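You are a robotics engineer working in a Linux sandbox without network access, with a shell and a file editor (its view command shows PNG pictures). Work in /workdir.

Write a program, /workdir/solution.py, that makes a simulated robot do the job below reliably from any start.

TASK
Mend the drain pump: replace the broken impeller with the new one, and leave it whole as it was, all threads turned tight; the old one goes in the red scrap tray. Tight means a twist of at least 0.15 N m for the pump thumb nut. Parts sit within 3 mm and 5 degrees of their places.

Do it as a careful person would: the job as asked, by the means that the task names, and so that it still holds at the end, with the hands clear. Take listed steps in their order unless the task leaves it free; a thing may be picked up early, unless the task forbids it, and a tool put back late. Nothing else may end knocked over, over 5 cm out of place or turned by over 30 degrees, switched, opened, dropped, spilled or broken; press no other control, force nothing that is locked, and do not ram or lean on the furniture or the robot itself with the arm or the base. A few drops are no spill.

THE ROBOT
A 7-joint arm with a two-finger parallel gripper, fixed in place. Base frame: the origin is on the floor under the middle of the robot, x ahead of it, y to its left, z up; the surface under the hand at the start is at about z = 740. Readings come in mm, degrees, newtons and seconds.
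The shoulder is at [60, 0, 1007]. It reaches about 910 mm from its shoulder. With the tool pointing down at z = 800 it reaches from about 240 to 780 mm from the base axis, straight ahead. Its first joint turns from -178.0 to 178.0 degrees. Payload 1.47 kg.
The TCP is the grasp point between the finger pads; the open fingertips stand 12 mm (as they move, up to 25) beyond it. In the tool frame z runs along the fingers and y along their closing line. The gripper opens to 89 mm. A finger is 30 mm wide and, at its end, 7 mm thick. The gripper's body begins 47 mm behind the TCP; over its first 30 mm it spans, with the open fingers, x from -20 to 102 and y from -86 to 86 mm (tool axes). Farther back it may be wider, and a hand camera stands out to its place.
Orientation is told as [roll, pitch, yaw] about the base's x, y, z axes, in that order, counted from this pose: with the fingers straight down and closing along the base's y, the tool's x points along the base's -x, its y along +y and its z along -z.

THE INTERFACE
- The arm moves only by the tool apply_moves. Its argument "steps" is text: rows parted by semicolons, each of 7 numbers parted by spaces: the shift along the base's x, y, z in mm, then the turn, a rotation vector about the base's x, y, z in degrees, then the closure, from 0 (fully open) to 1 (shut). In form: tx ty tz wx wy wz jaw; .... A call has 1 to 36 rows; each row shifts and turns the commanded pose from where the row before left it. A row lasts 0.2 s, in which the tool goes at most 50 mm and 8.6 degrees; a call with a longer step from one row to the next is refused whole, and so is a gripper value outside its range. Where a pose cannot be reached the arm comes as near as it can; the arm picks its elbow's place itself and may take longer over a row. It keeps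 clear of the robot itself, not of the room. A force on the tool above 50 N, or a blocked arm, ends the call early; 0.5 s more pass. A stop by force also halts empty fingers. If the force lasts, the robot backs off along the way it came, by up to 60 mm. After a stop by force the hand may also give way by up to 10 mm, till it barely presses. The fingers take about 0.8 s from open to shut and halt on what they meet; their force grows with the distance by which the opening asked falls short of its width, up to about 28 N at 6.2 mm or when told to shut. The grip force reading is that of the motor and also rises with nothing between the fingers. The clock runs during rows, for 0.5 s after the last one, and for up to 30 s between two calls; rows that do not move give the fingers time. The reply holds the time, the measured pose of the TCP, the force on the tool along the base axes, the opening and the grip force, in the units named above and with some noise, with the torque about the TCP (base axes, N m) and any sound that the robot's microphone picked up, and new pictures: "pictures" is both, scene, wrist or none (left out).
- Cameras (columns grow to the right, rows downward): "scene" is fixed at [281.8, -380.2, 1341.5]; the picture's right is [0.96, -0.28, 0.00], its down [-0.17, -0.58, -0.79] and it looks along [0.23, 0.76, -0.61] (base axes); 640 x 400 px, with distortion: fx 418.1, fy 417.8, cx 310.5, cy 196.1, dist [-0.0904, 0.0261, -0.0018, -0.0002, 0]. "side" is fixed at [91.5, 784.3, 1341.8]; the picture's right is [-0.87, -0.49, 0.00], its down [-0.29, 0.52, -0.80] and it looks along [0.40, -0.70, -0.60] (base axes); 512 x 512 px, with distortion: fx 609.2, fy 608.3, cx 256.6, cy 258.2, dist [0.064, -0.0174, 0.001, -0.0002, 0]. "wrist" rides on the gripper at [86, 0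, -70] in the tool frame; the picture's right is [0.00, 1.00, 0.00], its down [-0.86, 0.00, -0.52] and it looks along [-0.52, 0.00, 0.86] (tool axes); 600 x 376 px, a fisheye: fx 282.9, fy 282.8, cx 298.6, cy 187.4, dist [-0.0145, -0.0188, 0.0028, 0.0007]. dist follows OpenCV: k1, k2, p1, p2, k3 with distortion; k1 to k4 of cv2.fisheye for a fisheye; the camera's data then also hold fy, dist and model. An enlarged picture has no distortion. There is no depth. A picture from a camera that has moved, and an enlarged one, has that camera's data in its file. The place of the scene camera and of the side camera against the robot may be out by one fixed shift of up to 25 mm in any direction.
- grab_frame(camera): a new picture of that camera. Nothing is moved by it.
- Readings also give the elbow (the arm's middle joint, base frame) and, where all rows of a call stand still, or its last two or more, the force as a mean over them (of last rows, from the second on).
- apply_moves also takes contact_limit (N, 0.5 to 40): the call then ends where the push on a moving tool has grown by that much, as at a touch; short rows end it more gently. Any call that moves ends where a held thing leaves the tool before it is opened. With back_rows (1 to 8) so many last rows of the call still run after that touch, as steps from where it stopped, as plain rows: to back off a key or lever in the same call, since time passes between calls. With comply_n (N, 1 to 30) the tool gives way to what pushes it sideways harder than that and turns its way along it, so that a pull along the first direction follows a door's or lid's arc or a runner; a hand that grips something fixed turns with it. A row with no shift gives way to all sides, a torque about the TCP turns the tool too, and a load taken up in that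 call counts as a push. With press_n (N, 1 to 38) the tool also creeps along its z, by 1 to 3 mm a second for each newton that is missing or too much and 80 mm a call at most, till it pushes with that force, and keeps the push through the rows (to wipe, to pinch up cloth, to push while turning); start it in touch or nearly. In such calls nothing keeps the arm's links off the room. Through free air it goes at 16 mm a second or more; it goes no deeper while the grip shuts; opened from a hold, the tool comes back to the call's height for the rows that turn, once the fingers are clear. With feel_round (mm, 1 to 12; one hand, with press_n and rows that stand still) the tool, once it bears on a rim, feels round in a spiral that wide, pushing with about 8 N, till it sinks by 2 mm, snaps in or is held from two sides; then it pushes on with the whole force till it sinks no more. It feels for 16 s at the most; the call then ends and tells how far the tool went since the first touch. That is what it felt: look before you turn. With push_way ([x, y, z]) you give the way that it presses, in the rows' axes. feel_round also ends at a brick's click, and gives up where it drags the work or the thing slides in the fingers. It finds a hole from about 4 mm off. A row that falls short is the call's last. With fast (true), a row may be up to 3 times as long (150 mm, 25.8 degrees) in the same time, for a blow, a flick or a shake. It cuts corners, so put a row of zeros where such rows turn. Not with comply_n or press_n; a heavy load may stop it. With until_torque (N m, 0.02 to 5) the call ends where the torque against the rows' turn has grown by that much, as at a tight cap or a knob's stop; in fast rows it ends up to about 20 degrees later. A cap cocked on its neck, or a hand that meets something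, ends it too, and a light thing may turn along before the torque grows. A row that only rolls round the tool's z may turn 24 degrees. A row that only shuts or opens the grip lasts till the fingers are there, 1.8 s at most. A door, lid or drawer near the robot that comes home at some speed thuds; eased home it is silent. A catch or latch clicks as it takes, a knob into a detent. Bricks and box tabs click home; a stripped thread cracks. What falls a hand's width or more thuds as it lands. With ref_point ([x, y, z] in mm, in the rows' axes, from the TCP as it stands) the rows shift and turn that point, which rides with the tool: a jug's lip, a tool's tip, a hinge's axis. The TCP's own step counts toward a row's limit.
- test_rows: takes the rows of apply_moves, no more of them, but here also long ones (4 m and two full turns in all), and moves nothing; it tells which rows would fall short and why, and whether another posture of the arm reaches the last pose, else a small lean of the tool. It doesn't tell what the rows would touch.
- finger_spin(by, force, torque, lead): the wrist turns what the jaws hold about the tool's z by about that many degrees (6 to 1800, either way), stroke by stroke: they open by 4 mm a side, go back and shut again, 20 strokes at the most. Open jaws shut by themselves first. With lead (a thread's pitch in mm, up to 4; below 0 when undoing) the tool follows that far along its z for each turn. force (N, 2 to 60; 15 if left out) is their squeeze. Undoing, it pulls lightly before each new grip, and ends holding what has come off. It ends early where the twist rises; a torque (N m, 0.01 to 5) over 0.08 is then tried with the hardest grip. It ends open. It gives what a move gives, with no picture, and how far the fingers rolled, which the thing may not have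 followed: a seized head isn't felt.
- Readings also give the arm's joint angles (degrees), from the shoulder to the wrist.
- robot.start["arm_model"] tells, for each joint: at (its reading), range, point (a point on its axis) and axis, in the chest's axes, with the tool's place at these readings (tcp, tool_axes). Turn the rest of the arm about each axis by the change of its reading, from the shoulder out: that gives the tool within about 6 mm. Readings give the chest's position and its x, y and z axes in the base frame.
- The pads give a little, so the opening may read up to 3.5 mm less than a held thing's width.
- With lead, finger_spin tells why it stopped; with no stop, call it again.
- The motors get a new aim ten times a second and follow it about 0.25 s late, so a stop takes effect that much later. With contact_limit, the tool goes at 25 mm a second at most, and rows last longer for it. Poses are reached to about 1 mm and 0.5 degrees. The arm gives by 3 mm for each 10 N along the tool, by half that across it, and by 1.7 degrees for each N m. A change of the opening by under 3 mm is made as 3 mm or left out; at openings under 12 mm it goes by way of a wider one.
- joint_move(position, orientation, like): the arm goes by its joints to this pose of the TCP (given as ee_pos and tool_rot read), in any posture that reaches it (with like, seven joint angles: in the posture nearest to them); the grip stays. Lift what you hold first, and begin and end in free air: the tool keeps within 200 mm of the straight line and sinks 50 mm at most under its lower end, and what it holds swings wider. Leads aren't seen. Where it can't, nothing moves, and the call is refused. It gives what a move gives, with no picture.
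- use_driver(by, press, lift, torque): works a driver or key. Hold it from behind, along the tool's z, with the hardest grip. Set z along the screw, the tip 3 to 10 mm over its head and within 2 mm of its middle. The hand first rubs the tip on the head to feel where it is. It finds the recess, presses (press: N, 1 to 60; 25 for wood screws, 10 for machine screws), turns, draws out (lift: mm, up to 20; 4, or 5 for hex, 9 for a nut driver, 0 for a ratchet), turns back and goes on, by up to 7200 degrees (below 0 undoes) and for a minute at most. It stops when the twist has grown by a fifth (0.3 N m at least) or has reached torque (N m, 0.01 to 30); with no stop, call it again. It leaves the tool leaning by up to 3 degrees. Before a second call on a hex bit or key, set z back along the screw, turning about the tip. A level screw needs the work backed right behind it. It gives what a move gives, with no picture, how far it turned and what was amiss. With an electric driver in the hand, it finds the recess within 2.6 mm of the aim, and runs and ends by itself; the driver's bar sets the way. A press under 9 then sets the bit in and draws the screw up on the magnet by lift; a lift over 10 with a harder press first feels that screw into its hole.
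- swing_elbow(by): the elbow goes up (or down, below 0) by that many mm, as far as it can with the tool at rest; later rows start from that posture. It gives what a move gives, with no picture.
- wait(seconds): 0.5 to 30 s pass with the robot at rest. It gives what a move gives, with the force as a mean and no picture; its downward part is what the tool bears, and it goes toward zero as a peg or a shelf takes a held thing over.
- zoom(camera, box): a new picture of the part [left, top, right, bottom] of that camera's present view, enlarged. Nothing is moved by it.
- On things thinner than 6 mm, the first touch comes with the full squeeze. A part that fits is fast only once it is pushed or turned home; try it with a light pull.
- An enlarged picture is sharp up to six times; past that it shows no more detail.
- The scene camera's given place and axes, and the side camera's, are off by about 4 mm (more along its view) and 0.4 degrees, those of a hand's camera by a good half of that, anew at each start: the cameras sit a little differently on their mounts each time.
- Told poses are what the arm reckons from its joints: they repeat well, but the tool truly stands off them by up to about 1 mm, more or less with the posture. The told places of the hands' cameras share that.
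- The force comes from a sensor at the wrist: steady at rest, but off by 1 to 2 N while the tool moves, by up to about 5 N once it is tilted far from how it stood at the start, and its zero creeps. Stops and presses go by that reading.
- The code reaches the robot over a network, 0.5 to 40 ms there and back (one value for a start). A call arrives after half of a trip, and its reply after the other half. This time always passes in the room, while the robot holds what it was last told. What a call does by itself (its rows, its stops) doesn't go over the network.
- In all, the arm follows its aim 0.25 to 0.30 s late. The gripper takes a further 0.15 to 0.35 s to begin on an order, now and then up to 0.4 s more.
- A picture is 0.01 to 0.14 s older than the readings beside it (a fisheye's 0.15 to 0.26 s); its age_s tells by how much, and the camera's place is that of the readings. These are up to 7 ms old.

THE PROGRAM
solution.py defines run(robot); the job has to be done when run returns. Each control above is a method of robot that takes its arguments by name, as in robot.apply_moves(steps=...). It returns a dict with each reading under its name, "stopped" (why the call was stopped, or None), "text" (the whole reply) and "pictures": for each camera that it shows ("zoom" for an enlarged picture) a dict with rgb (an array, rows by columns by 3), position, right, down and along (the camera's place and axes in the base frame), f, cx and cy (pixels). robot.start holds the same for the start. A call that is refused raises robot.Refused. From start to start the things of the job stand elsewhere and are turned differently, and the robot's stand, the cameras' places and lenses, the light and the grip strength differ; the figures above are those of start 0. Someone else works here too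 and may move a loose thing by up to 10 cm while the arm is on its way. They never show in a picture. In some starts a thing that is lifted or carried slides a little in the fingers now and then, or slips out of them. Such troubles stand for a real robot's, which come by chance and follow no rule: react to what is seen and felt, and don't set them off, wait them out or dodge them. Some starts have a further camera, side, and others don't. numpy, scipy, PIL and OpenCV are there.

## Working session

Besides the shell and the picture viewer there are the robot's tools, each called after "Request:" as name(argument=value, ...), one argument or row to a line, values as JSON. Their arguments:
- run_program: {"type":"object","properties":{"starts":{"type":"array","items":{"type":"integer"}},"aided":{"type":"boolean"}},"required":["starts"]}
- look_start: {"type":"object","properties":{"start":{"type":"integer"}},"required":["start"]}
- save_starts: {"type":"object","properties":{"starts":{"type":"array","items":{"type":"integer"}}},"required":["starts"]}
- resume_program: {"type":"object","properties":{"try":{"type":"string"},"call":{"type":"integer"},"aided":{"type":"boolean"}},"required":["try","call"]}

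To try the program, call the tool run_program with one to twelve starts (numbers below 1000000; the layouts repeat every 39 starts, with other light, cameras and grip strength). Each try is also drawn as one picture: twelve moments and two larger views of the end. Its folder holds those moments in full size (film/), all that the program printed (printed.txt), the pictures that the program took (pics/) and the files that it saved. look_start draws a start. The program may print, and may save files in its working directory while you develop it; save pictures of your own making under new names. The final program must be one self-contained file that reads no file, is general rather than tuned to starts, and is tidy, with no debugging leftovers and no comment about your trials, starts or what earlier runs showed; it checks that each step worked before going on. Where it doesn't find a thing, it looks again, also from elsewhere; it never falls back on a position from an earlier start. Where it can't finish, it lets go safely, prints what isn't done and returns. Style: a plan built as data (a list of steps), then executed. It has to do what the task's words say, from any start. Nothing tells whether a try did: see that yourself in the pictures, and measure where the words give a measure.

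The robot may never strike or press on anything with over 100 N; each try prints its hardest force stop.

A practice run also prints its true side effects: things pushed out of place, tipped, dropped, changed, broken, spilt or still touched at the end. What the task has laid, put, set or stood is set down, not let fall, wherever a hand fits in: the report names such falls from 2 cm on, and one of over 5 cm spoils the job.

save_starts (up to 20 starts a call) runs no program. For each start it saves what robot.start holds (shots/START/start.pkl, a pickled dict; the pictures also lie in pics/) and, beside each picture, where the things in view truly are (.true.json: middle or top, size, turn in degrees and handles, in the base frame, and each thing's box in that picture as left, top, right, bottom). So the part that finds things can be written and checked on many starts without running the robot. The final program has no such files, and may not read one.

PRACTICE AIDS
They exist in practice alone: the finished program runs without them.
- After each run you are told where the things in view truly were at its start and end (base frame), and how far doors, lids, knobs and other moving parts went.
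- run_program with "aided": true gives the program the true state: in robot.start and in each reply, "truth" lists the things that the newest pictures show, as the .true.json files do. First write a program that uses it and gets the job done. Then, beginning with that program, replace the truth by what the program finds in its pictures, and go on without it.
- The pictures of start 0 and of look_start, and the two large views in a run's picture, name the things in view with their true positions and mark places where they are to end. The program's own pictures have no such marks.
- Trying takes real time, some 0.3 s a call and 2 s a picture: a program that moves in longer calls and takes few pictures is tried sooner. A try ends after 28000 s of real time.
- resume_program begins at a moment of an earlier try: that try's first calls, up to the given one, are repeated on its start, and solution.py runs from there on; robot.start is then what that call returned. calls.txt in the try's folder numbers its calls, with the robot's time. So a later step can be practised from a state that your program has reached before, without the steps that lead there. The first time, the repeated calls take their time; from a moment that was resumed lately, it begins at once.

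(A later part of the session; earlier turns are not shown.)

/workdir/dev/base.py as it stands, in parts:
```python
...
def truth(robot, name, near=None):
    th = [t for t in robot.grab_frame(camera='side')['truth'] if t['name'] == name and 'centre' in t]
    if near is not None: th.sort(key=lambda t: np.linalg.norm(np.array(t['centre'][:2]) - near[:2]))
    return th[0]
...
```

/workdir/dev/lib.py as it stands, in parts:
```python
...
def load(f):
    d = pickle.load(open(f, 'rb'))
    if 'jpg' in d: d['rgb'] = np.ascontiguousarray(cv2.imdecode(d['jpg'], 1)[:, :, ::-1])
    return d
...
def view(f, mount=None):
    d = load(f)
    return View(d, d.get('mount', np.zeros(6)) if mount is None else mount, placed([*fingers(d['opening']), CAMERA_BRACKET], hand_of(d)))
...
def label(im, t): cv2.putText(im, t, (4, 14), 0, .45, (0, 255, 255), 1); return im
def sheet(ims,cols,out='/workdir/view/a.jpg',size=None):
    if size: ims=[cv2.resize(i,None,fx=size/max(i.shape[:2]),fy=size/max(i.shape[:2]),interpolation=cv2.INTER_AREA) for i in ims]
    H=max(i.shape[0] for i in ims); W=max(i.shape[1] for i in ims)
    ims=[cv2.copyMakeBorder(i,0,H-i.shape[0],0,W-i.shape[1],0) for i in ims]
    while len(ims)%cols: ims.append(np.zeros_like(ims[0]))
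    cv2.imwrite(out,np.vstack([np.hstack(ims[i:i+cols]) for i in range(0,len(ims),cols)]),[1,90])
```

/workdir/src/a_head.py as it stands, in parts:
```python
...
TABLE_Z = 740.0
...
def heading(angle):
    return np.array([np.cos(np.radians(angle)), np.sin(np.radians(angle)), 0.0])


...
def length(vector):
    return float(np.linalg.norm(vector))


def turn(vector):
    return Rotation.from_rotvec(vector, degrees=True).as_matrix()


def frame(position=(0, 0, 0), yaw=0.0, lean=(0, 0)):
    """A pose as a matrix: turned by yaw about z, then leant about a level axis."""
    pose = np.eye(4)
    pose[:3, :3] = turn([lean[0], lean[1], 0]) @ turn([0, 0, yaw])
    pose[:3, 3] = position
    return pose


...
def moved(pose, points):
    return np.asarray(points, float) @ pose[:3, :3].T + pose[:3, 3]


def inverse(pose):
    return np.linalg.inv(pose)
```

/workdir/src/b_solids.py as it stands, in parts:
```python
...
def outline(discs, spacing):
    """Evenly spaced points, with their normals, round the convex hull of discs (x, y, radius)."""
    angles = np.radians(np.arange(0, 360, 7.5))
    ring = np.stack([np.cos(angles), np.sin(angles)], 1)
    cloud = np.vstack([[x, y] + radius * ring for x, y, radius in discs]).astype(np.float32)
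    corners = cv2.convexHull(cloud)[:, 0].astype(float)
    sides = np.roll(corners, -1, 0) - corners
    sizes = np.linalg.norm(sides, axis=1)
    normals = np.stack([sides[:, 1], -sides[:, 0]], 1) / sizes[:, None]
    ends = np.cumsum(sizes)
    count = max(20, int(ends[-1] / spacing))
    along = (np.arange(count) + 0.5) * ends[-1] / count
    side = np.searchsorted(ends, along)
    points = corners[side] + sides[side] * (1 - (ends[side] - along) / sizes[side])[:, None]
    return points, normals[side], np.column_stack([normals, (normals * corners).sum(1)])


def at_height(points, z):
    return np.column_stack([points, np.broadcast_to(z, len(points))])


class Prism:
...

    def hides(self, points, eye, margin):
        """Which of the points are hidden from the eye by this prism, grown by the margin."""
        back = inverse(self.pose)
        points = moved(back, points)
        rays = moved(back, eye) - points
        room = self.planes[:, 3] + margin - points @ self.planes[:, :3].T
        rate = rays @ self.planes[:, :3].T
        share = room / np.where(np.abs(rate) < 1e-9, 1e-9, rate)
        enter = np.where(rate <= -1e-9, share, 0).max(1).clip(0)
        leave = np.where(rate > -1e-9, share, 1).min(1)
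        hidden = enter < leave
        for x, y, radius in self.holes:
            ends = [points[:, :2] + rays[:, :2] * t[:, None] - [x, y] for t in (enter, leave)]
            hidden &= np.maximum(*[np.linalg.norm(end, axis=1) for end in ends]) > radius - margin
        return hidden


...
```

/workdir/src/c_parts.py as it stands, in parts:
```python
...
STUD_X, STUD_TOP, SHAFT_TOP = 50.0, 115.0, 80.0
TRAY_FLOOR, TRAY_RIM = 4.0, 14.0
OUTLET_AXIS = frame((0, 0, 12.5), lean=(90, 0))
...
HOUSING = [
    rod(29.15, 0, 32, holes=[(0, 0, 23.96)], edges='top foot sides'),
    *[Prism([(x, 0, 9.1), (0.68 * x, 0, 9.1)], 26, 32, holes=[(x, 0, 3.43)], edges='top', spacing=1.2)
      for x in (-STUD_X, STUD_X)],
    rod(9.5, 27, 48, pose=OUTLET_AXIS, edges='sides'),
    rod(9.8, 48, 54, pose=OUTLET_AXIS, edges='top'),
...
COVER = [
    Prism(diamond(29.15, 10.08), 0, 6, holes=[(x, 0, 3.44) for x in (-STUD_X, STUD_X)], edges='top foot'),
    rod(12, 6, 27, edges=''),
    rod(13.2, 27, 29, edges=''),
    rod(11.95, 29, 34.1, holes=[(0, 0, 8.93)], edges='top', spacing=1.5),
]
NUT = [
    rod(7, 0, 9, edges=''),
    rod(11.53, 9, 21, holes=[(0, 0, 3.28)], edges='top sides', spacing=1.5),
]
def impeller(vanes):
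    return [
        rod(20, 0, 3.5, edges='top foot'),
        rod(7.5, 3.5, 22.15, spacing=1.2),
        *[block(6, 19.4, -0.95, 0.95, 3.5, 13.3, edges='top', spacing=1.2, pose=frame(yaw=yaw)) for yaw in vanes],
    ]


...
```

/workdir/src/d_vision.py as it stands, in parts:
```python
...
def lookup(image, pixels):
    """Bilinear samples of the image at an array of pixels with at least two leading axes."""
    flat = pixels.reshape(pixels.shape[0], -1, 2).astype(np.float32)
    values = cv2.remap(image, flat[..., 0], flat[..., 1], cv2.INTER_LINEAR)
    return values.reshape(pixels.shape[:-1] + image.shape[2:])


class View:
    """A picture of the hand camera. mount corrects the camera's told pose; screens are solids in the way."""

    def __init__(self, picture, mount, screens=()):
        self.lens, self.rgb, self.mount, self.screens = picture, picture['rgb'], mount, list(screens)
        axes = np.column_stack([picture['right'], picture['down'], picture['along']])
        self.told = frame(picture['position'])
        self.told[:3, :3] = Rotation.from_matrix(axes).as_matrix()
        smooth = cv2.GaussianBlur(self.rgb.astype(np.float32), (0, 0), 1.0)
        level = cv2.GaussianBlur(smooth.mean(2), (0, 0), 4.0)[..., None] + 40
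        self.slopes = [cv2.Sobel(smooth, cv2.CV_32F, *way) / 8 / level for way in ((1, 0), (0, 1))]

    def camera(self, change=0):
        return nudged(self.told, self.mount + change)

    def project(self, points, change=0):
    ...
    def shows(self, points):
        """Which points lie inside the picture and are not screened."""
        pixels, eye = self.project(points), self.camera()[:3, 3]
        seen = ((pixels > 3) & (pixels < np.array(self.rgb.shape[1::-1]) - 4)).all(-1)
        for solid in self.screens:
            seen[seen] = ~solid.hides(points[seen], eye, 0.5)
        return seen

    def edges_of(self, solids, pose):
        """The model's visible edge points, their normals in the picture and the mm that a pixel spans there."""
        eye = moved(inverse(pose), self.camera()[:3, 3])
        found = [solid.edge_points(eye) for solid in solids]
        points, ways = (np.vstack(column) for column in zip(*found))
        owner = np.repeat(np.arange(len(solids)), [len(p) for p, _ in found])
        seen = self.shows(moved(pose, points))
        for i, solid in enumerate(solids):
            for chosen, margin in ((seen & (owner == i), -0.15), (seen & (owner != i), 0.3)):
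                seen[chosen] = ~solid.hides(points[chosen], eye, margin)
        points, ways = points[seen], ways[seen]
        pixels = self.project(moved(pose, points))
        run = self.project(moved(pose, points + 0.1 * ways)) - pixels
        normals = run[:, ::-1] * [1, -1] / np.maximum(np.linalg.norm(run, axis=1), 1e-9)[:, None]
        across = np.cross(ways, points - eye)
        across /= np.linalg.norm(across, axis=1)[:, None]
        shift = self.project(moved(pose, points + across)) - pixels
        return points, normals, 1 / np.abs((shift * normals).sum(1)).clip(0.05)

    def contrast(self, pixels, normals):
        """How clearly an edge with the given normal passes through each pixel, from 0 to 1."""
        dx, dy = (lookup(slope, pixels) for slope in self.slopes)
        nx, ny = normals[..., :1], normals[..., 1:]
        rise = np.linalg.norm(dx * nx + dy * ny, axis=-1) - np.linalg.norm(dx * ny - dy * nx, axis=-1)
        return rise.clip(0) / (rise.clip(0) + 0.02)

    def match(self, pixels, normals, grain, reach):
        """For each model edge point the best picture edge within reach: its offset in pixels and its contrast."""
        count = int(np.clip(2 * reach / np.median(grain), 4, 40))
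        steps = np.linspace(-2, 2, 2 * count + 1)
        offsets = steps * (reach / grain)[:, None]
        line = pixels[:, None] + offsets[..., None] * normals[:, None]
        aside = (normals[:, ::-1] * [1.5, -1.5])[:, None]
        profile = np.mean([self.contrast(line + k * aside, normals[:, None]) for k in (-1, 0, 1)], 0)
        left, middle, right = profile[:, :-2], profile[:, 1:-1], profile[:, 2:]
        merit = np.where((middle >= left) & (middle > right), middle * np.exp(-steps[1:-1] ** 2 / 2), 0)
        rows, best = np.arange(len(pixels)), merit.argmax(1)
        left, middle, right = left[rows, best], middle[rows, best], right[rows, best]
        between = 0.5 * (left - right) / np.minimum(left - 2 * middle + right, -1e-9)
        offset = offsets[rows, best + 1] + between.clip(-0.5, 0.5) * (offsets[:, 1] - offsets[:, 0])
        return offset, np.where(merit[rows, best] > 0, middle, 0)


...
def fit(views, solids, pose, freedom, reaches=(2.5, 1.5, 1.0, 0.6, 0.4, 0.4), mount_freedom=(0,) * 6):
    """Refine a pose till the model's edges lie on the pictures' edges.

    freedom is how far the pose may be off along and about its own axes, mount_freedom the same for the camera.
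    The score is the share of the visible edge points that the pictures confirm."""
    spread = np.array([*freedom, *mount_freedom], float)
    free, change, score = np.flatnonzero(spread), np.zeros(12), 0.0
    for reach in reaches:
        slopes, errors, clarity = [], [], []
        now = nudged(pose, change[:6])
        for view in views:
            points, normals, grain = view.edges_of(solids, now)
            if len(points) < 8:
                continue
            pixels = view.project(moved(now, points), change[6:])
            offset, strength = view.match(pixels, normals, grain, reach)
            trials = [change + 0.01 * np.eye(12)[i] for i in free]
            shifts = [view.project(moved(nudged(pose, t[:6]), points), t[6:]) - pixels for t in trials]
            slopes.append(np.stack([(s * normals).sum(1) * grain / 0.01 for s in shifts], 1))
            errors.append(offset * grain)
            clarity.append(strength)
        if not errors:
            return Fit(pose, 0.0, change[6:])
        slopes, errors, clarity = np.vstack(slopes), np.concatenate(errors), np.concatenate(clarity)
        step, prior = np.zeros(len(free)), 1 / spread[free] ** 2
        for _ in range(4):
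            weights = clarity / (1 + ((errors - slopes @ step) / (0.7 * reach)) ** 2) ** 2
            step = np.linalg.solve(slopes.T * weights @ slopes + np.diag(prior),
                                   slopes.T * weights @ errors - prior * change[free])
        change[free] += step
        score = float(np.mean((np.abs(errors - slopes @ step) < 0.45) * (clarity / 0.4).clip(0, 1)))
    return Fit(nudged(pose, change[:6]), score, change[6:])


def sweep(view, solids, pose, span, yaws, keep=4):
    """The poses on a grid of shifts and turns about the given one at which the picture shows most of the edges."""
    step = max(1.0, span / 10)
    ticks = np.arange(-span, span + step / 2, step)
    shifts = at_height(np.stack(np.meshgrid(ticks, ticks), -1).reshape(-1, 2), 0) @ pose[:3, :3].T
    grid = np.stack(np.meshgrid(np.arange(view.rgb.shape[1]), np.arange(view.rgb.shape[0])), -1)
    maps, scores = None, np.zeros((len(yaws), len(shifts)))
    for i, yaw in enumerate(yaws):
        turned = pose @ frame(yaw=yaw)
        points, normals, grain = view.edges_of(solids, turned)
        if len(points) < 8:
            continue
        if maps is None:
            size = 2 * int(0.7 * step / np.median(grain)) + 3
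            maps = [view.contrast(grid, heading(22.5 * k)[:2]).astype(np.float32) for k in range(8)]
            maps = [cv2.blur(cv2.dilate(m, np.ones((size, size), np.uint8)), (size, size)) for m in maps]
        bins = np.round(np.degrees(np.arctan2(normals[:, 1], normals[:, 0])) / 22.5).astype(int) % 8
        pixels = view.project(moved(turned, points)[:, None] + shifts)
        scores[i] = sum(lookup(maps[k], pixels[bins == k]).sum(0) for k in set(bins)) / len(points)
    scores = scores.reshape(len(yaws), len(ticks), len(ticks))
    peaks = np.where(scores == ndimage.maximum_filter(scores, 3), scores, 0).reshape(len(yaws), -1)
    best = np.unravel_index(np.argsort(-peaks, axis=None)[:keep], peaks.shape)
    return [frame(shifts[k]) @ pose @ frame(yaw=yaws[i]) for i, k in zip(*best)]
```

View /workdir/view/a.jpg

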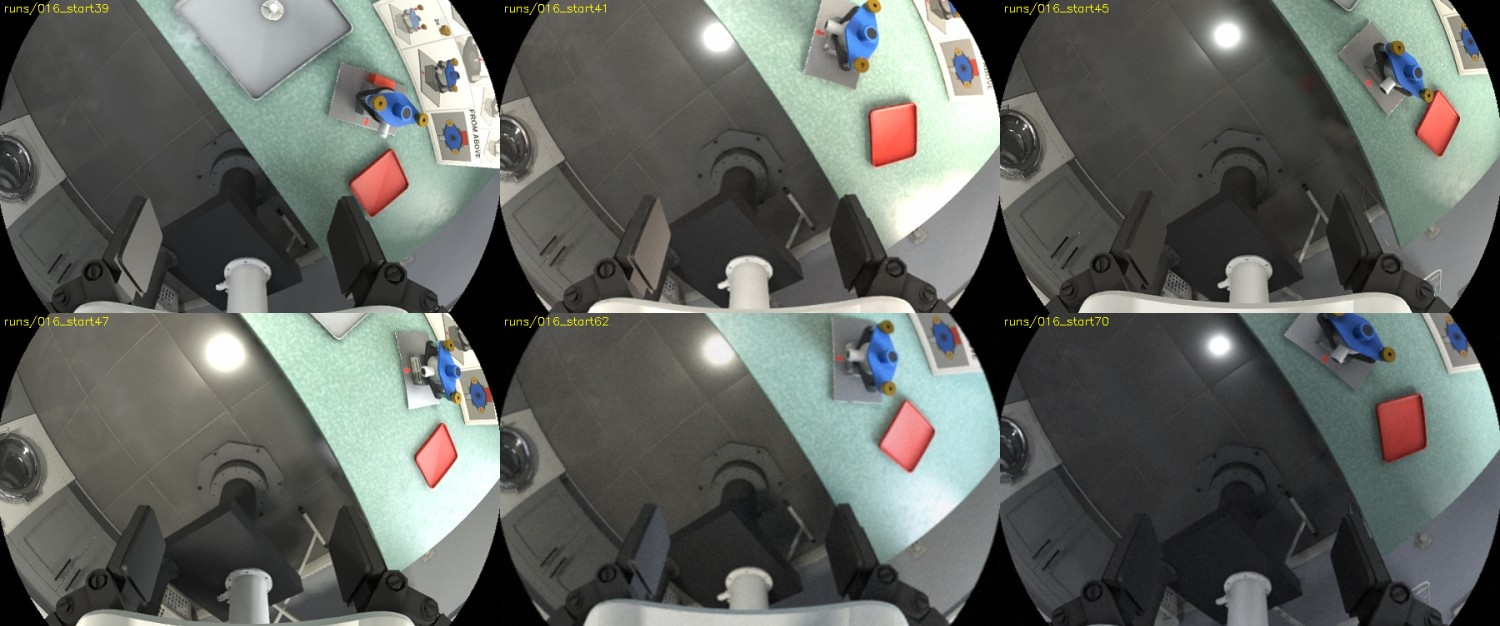

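```bash
cd /workdir/src; python3 - <<'E'
import re
s=open('b_solids.py').read()
s=s.replace("angles = np.radians(np.arange(0, 360, 7.5))","angles = np.radians(np.arange(0, 360, 7.5 if discs[0][2] > 1 else 90))")
s=s.replace('''    def hides(self''','''    def distance(self, points):
        """At least how far each point lies outside the prism."""
        return (moved(inverse(self.pose), points) @ self.planes[:, :3].T - self.planes[:, 3]).max(1)

    def hides(self''')
open('b_solids.py','w').write(s)
s=open('d_vision.py').read()
s=s.replace('''class View:
''','''def slopes_of(rgb):
    """The colour gradients along columns and rows, as a share of the brightness there."""
    smooth = cv2.GaussianBlur(rgb.astype(np.float32), (0, 0), 1.0)
    level = cv2.GaussianBlur(smooth.mean(2), (0, 0), 4.0)[..., None] + 40
    return [cv2.Sobel(smooth, cv2.CV_32F, *way) / 8 / level for way in ((1, 0), (0, 1))]


def contrast(dx, dy, normals):
    """How clearly the gradients show an edge with the given normal, from 0 to 1."""
    nx, ny = normals[..., :1], normals[..., 1:2]
    rise = (np.linalg.norm(dx * nx + dy * ny, axis=-1) - np.linalg.norm(dx * ny - dy * nx, axis=-1)).clip(0)
    return (rise / (rise + 0.02)).astype(np.float32)


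class View:
''')
s=s.replace('''        smooth = cv2.GaussianBlur(self.rgb.astype(np.float32), (0, 0), 1.0)
        level = cv2.GaussianBlur(smooth.mean(2), (0, 0), 4.0)[..., None] + 40
        self.slopes = [cv2.Sobel(smooth, cv2.CV_32F, *way) / 8 / level for way in ((1, 0), (0, 1))]
''','''        self.slopes = slopes_of(self.rgb)
''')
s=s[:s.index('    def contrast(self')]+s[s.index('    def match(self'):]
s=s.replace('''        profile = np.mean([self.contrast(line + k * aside, normals[:, None]) for k in (-1, 0, 1)], 0)
''','''        profile = np.mean([contrast(*(lookup(slope, line + k * aside) for slope in self.slopes), normals[:, None])
                           for k in (-1, 0, 1)], 0)
''')
s=s.replace('''    grid = np.stack(np.meshgrid(np.arange(view.rgb.shape[1]), np.arange(view.rgb.shape[0])), -1)
''','')
s=s.replace("maps = [view.contrast(grid, heading(22.5 * k)[:2]).astype(np.float32) for k in range(8)]","maps = [contrast(*view.slopes, heading(22.5 * k)) for k in range(8)]")
s=s.replace('''    def edges_of(self''','''    def colours_at(self, cells):
        """The colours at a grid of points, and which of them the picture shows from well above."""
        eye = self.camera()[:3, 3]
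        steep = np.linalg.norm(cells[..., :2] - eye[:2], axis=-1) < 1.5 * (eye[2] - cells[..., 2])
        steep[steep] = self.shows(cells[steep])
        return lookup(self.rgb, self.project(cells)).astype(np.float32), steep

    def edges_of(self''')
s=s.replace('''            offset, strength = view.match(pixels, normals, grain, reach)
''','''            offset, strength = view.match(pixels, normals, grain, max(reach, np.median(grain)))
''')
s=s.replace('''        slopes, errors, clarity = [], [], []
''','''        slopes, errors, clarity, grains = [], [], [], []
''').replace('''            clarity.append(strength)
''','''            clarity.append(strength)
            grains.append(grain)
''').replace('''        slopes, errors, clarity = np.vstack(slopes), np.concatenate(errors), np.concatenate(clarity)
''','''        slopes, errors, clarity, grains = (np.concatenate(column) for column in (slopes, errors, clarity, grains))
''').replace("(0.7 * reach)) ** 2) ** 2","(0.7 * grains.clip(reach))) ** 2) ** 2").replace("< 0.45) * (clarity / 0.4).clip(0, 1)))","< 0.8 * grains.clip(0.55)) * (clarity / 0.4).clip(0, 1)))")
s+='''def search(view, solids, pose, span, yaws, freedom):
    """The best fit of the model within a span and some turns of the given pose."""
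    starts = sweep(view, solids, pose, span, yaws)
    if span > 20:
        starts = [sweep(view, solids, start, span / 7, np.arange(-6, 7, 2), keep=1)[0] for start in starts]
    return max((fit([view], solids, start, freedom) for start in [pose, *starts]), key=lambda found: found.score)


'''
open('d_vision.py','w').write(s)
E
cat > f_bench.py <<'E'
# ---------------------------------------------------------------- finding things on the bench

def greenness(rgb):
    red, green, blue = np.moveaxis(rgb, -1, 0)
    return np.where(green > red, (2 * green - red - blue) / (red + green + blue + 20), 0)


def is_red(rgb):
    return rgb[..., 0] > 1.3 * rgb[..., 1:].max(-1) + 10


def is_blue(rgb):
    return (rgb[..., 2] > 1.3 * rgb[..., 0] + 5) & (rgb[..., 2] > 1.1 * rgb[..., 1])


def is_tawny(rgb):
    return (rgb[..., 0] > 1.3 * rgb[..., 2]) & (rgb[..., 1] > 1.15 * rgb[..., 2]) & (rgb[..., 1] > 0.6 * rgb[..., 0])


def is_brass(rgb):
    return is_tawny(rgb) | (rgb[..., :2].min(-1) > 235)


def is_pale(rgb):
    return (rgb.min(-1) > 0.72 * rgb.max(-1)) & (rgb.min(-1) > 50) & (greenness(rgb) < 0.06)


def grid(middle, span, step):
    """Level cells about a point; columns run along x and rows along y."""
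    ticks = np.arange(-span, span + step / 2, step)
    return np.stack([*np.meshgrid(ticks, ticks), np.zeros((len(ticks),) * 2)], -1) + middle


def shifted(image, by):
    return cv2.warpAffine(image, np.float32([[1, 0, -by[0]], [0, 1, -by[1]]]), image.shape[::-1])


def spot(view, part, middle, span):
    """Likely places of a part's foot at the height of middle, by the edge and the colour of its round top."""
    edge_radius, tint_radius, height = part.ring
    step = max(span / 250, 1.0)
    cells = grid(np.add(middle, [0, 0, height]), span, step)
    rgb, seen = view.colours_at(cells)
    slopes, tint = slopes_of(rgb), (part.tint(rgb) & seen).astype(np.float32)
    edge_share, tint_share = 0, 0
    for way in map(heading, range(0, 180, 15)):
        edges = contrast(*slopes, way) * seen
        for side in (way / step, -way / step):
            edge_share += shifted(edges, edge_radius * side) / 24
            tint_share += shifted(tint, tint_radius * side) / 24
    merit = edge_share * np.clip(tint_share / 0.6, 0, 1)
    peaks = (merit == ndimage.maximum_filter(merit, int(20 / step))) & (merit > 0.1)
    return [(float(m), cell - [0, 0, height]) for m, cell in zip(merit[peaks], cells[peaks])]


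def find_square(cells, mask, size):
    """The pose of the square that the mask fills best, and how well it stands out, up to 1."""
    step = cells[0, 1, 0] - cells[0, 0, 0]
    around, best = grid(np.zeros(3), step * int(0.75 * size / step + 5), step), (-1.0, None)
    for yaw in range(0, 90, 3):
        extent = np.abs(around @ turn([0, 0, yaw])).max(-1) - size / 2
        inner, outer = (extent > -20) & (extent < 0), (extent > 2) & (extent < 18)
        merit = cv2.filter2D(mask.astype(np.float32), -1, inner / inner.sum() - outer / outer.sum())
        if merit.max() > best[0]:
            best = float(merit.max()), frame(cells.reshape(-1, 3)[merit.argmax()], yaw)
    return best[::-1]


class Bench:
    """A map of the table: where it is bare, where the trays lie and where tall things stand."""

    STEP = 4.0

    def __init__(self, views):
        self.cells = grid([550, 250, TABLE_Z], 640, self.STEP)
        colours, seen = (np.array(column) for column in zip(*(view.colours_at(self.cells) for view in views)))

        def mostly(masks):
            return seen.any(0) & ((masks & seen).sum(0) >= 0.45 * seen.sum(0))

        green = np.array([cv2.blur(greenness(rgb), (3, 3)) for rgb in colours])
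        usual = np.median(green[seen & (green > 0.05)])
        bare = ndimage.binary_opening(mostly(green > 0.55 * usual), iterations=2)
        labels, _ = ndimage.label(bare)
        self.bare = labels == np.bincount(labels[bare]).argmax()
        self.top = np.zeros(bare.shape, np.uint8)
        cv2.fillConvexPoly(self.top, cv2.convexHull(cv2.findNonZero(self.bare.astype(np.uint8))), 1)
        self.top = self.top.astype(bool)
        self.room = ndimage.distance_transform_edt(self.bare) * self.STEP
        covered, red = self.top & ~bare, mostly(is_red(colours))
        self.scrap_tray, self.scrap_merit = find_square(self.cells, red, SCRAP_TRAY)
        self.parts_tray, _ = find_square(self.cells, covered & ~red, PARTS_TRAY)
        for pose, size in ((self.scrap_tray, SCRAP_TRAY), (self.parts_tray, PARTS_TRAY)):
            covered &= ~within(pose, size + 24, self.cells)
        self.covered, self.tall = covered, np.zeros_like(covered)

    def mark_tall(self, pump):
        """Whatever hides much of the table, apart from the trays and the pump, counts as tall."""
        beyond_pump = np.linalg.norm(self.cells - pump[:3, 3], axis=-1) > 110
        labels, _ = ndimage.label(ndimage.binary_opening(self.covered & beyond_pump, iterations=4))
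        self.tall = (labels > 0) & (np.bincount(labels.ravel())[labels] * self.STEP ** 2 > 12000)

    def tall_points(self):
        heights = (45 + 1.4 * self.STEP * ndimage.distance_transform_edt(self.tall | ~self.top)).clip(0, 270)
        chosen = self.tall[::3, ::3]
        return at_height(self.cells[::3, ::3][chosen][:, :2], TABLE_Z + heights[::3, ::3][chosen])

    def may_hold(self, point):
        """Whether a small part could lie there."""
        column, row = np.round((point[:2] - self.cells[0, 0, :2]) / self.STEP).astype(int).clip(0, len(self.top) - 1)
        return self.top[row, column] and not self.tall[row, column]


def within(pose, size, points):
    return np.abs(moved(inverse(pose), points)[..., :2]).max(-1) < size / 2


E
sed -i 's/^TRAY_FLOOR, TRAY_RIM = 4.0, 14.0/SCRAP_TRAY, PARTS_TRAY, TRAY_FLOOR = 130.0, 240.0, 4.0/' c_parts.py
cat > g_job.py <<'E'
# ---------------------------------------------------------------- the job

@dataclass(eq=False)
class Part:
    name: str
    solids: list
    tint: object        # tells the part's colour from others
    ring: tuple         # its round top: the radius of an edge, a radius that shows the colour, the height
    radius: float       # of its footprint
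    height: float
    period: float       # the turn after which it looks the same
    width: float        # between the fingers
    hold: float         # the TCP's height over its foot
    grips: tuple        # the hand's yaws on it
    seat: np.ndarray    # its place on the pump
    entry: float        # its height over the seat as it meets the studs or the shaft
    play: float = 1.5   # how high over the seat it may come to rest when set on
    mounted: bool = True
    pose: np.ndarray = None


def make_parts():
    def nut(name, x):
        return Part(name, NUT, is_brass, (11.5, 7.5, 21), 12, 21, 30, 23.7, 32, tuple(range(0, 360, 30)),
                    frame((x, 0, 100)), entry=15, play=THREAD_TURNS + 1.5)

    def wheel(name, vanes, tint, mounted):
        return Part(name, impeller(vanes), tint, (20, 14, 3.5), 20, 23, 360 / len(vanes), 15, 38.7,
                    (0, 90, 180, 270), frame((0, 0, 67)), entry=13, play=4, mounted=mounted)

    parts = [
        nut('first nut', -STUD_X),
        nut('second nut', STUD_X),
        Part('cover', COVER, is_blue, (8.9, 10.6, 34), 60, 34, 180, 26.5, 37.5, (0, 180), frame((0, 0, 94)), entry=21),
        Part('housing', HOUSING, is_pale, (24, 26.5, 32), 60, 32, 360, 58, 46.8, (0, 180), frame((0, 0, 62)), entry=27),
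        wheel('old impeller', (0, 180), is_tawny, True),
        wheel('new impeller', (0, 90, 180, 270), is_pale, False),
    ]
    return {part.name: part for part in parts}


THREAD_TURNS = 6
E
cd ..; cat > dev/t3.py <<'E'
exec(open('dev/lib.py').read())
ims=[]; parts=make_parts()
for d in sorted(glob.glob(sys.argv[1])):
    vs=[view(f'{d}/v{i:03d}.pkl') for i in range(1,7)]
    T=json.load(open(d+'/truth.json')); t0=time.time()
    b=Bench(vs); t1=time.time(); pump=frame([*T['pump motor']['centre'][:2],740],T['pump motor']['yaw']); b.mark_tall(pump)
    print(d,round(t1-t0,1),'scrap',np.round(b.scrap_tray[:2,3]-T['red scrap tray']['centre'][:2]),round(b.scrap_merit,2),'parts',np.round(b.parts_tray[:2,3]-T['parts tray']['centre'][:2]))
    for name,z,tn in (('cover',834,'pump cover'),('new impeller',744,'new impeller')):
        t0=time.time()
        c=sorted([(m,p,i) for i,v in enumerate(vs) for m,p in spot(v,parts[name],[550,250,z],600) if b.may_hold(p)],key=lambda a:-a[0])
        print('  ',name,round(time.time()-t0,1),[(round(m,2),round(length(p[:2]-T[tn]['centre'][:2])),i) for m,p,i in c[:8]])
    im=np.zeros(b.bare.shape+(3,),np.uint8); im[b.top]=90; im[b.bare]=(0,160,0); im[b.tall]=(0,0,255)
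    ims.append(label(np.ascontiguousarray(im.transpose(1,0,2)[::-1,::-1]),d[5:]))
sheet(ims,6)
E
python3 dev/t3.py 'runs/016_*'
```

```text
runs/016_start39 1.4 scrap [0. 1.] 0.93 parts [-1. 15.]
   cover 3.2 [(0.89, 5, 3), (0.89, 8, 4), (0.88, 5, 2), (0.87, 3, 0), (0.86, 7, 5), (0.86, 2, 1), (0.84, 25, 0), (0.82, 193, 2)]
   new impeller 3.8 [(0.85, 4, 3), (0.83, 4, 2), (0.78, 4, 1), (0.68, 4, 4), (0.66, 4, 0), (0.66, 4, 5), (0.65, 219, 3), (0.64, 222, 5)]
runs/016_start41 1.1 scrap [-1.  1.] 0.95 parts [ 2. 11.]
   cover 2.5 [(0.91, 2, 0), (0.9, 2, 1), (0.88, 1, 5), (0.87, 1, 2), (0.86, 1, 3), (0.85, 272, 2), (0.81, 21, 1), (0.81, 225, 1)]
   new impeller 3.6 [(0.76, 295, 3), (0.74, 2, 1), (0.69, 242, 5), (0.68, 4, 2), (0.6, 349, 2), (0.6, 300, 0), (0.6, 263, 0), (0.6, 292, 1)]
runs/016_start45 1.1 scrap [3. 6.] 0.92 parts [ 4. 13.]
   cover 2.6 [(0.9, 5, 1), (0.89, 3, 2), (0.89, 3, 3), (0.88, 8, 0), (0.86, 26, 1), (0.85, 222, 2), (0.81, 2, 5), (0.8, 5, 4)]
   new impeller 3.5 [(0.75, 1, 2), (0.73, 370, 4), (0.73, 367, 5), (0.69, 251, 5), (0.69, 320, 5), (0.66, 318, 4), (0.66, 3, 1), (0.63, 258, 4)]
runs/016_start47 1.1 scrap [ 8. -2.] 0.94 parts [7. 8.]
   cover 2.6 [(0.89, 4, 0), (0.89, 6, 2), (0.89, 4, 1), (0.85, 142, 2), (0.84, 2, 4), (0.83, 18, 2), (0.8, 182, 5), (0.79, 2, 5)]
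   new impeller 3.6 [(0.68, 383, 0), (0.67, 294, 0), (0.65, 326, 0), (0.65, 289, 1), (0.62, 5, 1), (0.62, 227, 4), (0.58, 5, 2), (0.58, 224, 5)]
runs/016_start62 1.1 scrap [4. 1.] 0.95 parts [0. 4.]
   cover 2.6 [(0.9, 5, 1), (0.89, 5, 0), (0.85, 3, 3), (0.85, 4, 2), (0.83, 27, 0), (0.81, 26, 1), (0.81, 135, 0), (0.81, 178, 2)]
   new impeller 3.6 [(0.76, 4, 1), (0.73, 264, 4), (0.7, 267, 5), (0.69, 7, 2), (0.62, 281, 1), (0.59, 315, 1), (0.58, 339, 3), (0.57, 369, 4)]
runs/016_start70 0.9 scrap [4. 2.] 0.91 parts [ 1. 18.]
   cover 2.5 [(0.88, 1, 1), (0.88, 4, 0), (0.87, 4, 2), (0.86, 4, 3), (0.85, 261, 2), (0.83, 28, 3), (0.83, 20, 1), (0.83, 28, 3)]
   new impeller 3.6 [(0.78, 263, 3), (0.7, 341, 3), (0.7, 376, 3), (0.69, 264, 2), (0.68, 377, 2), (0.68, 2, 2), (0.66, 234, 5), (0.66, 303, 5)]
```

View /workdir/view/a.jpg

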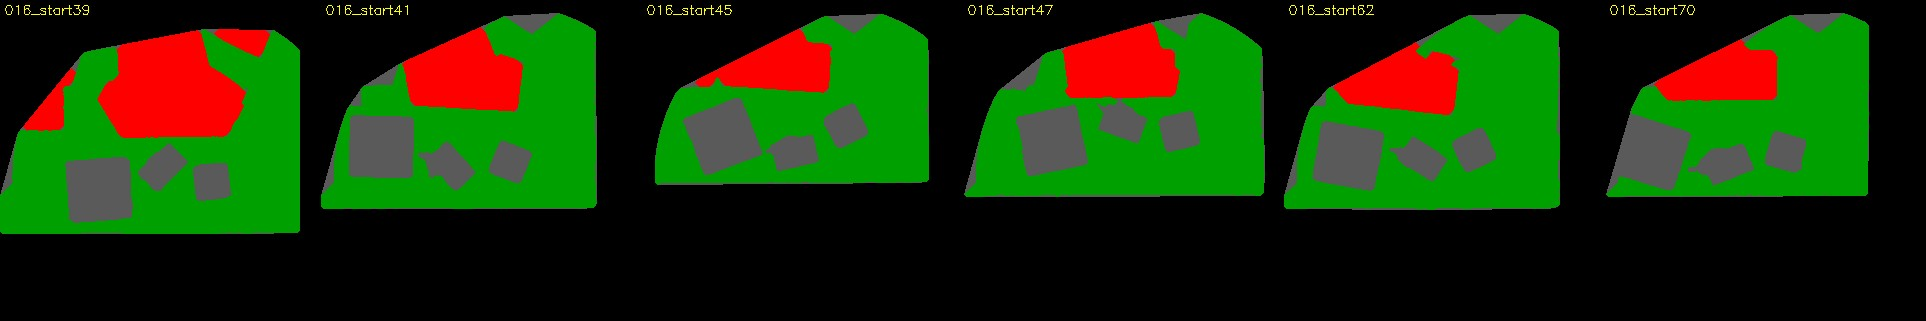

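```bash
cd /workdir/src; python3 - <<'E'
s=open('f_bench.py').read()
a=s.index('def spot('); b=s.index('def find_square')
s=s[:a]+'''def spot(views, part, middle, span):
    """Likely places of a part's foot at the height of middle, best first, by the edge and colour of its round top."""
    edge_radius, tint_radius, height = part.ring
    step = max(span / 300, 0.8)
    cells = grid(np.add(middle, [0, 0, height]), span, step)
    total, count = 0, 0.3
    for view in views:
        rgb, seen = view.colours_at(cells)
        (dx, dy), tint = slopes_of(rgb), (part.tint(rgb) & seen).astype(np.float32)
        edge_share, tint_share = 0, 0
        for way in map(heading, range(0, 180, 15)):
            across = np.linalg.norm(dx * way[0] + dy * way[1], axis=-1)
            along = np.linalg.norm(dx * way[1] - dy * way[0], axis=-1)
            edges = ((across - along) / (across + along + 0.015) * seen).astype(np.float32)
            for side in (way / step, -way / step):
                edge_share += shifted(edges, edge_radius * side) / 24
                tint_share += shifted(tint, tint_radius * side) / 24
        merit = edge_share * np.clip(tint_share / 0.6, 0, 1)
        total += ndimage.maximum_filter(merit, 5) if len(views) > 1 else merit
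        count += seen
    merit = cv2.GaussianBlur(total / count, (0, 0), 0.8)
    peaks = (merit == ndimage.maximum_filter(merit, int(20 / step))) & (merit > 0.08)
    spot.merits = np.sort(merit[peaks])[::-1]
    return cells[peaks][np.argsort(-merit[peaks])] - [0, 0, height]


'''+s[b:]
open('f_bench.py','w').write(s)
s=open('../dev/t3.py').read()
a=s.index('        c=sorted'); b=s.index('    im=np.zeros')
s=s[:a]+'''        c=spot(vs,parts[name],[550,250,z],600)
        print('  ',name,round(time.time()-t0,1),[(round(float(m),2),round(length(p[:2]-T[tn]['centre'][:2]))) for m,p in zip(spot.merits,c) if b.may_hold(p)][:5])
'''+s[b:]
open('../dev/t3.py','w').write(s)
E
cd ..; python3 dev/t3.py 'runs/016_*'
```

```text
runs/016_start39 1.1 scrap [0. 1.] 0.93 parts [-1. 15.]
   cover 3.0 [(0.69, 5), (0.27, 472), (0.26, 24), (0.21, 26), (0.14, 45)]
   new impeller 3.9 [(0.54, 3), (0.29, 747), (0.25, 219), (0.22, 300), (0.21, 283)]
runs/016_start41 0.8 scrap [-1.  1.] 0.95 parts [ 2. 11.]
   cover 2.8 [(0.68, 1), (0.22, 22), (0.21, 312), (0.18, 221), (0.16, 26)]
   new impeller 3.7 [(0.64, 225), (0.51, 4), (0.23, 339), (0.21, 126), (0.2, 149)]
runs/016_start45 0.8 scrap [3. 6.] 0.92 parts [ 4. 13.]
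   cover 2.7 [(0.66, 4), (0.41, 261), (0.28, 24), (0.28, 18), (0.2, 250)]
   new impeller 4.0 [(0.47, 2), (0.29, 367), (0.26, 33), (0.25, 252), (0.25, 321)]
runs/016_start47 0.8 scrap [ 8. -2.] 0.94 parts [7. 8.]
   cover 2.6 [(0.63, 4), (0.27, 148), (0.23, 179), (0.23, 30), (0.17, 50)]
   new impeller 3.9 [(0.37, 193), (0.34, 3), (0.27, 214), (0.23, 366), (0.22, 229)]
runs/016_start62 0.9 scrap [4. 1.] 0.95 parts [0. 4.]
   cover 2.8 [(0.57, 1), (0.24, 136), (0.23, 24), (0.21, 27), (0.17, 46)]
   new impeller 3.8 [(0.5, 4), (0.29, 500), (0.22, 313), (0.22, 363), (0.21, 371)]
runs/016_start70 0.8 scrap [4. 2.] 0.91 parts [ 1. 18.]
   cover 2.7 [(0.66, 3), (0.3, 20), (0.27, 24), (0.27, 24), (0.22, 264)]
   new impeller 3.8 [(0.36, 171), (0.35, 3), (0.28, 375), (0.26, 267), (0.26, 143)]
```

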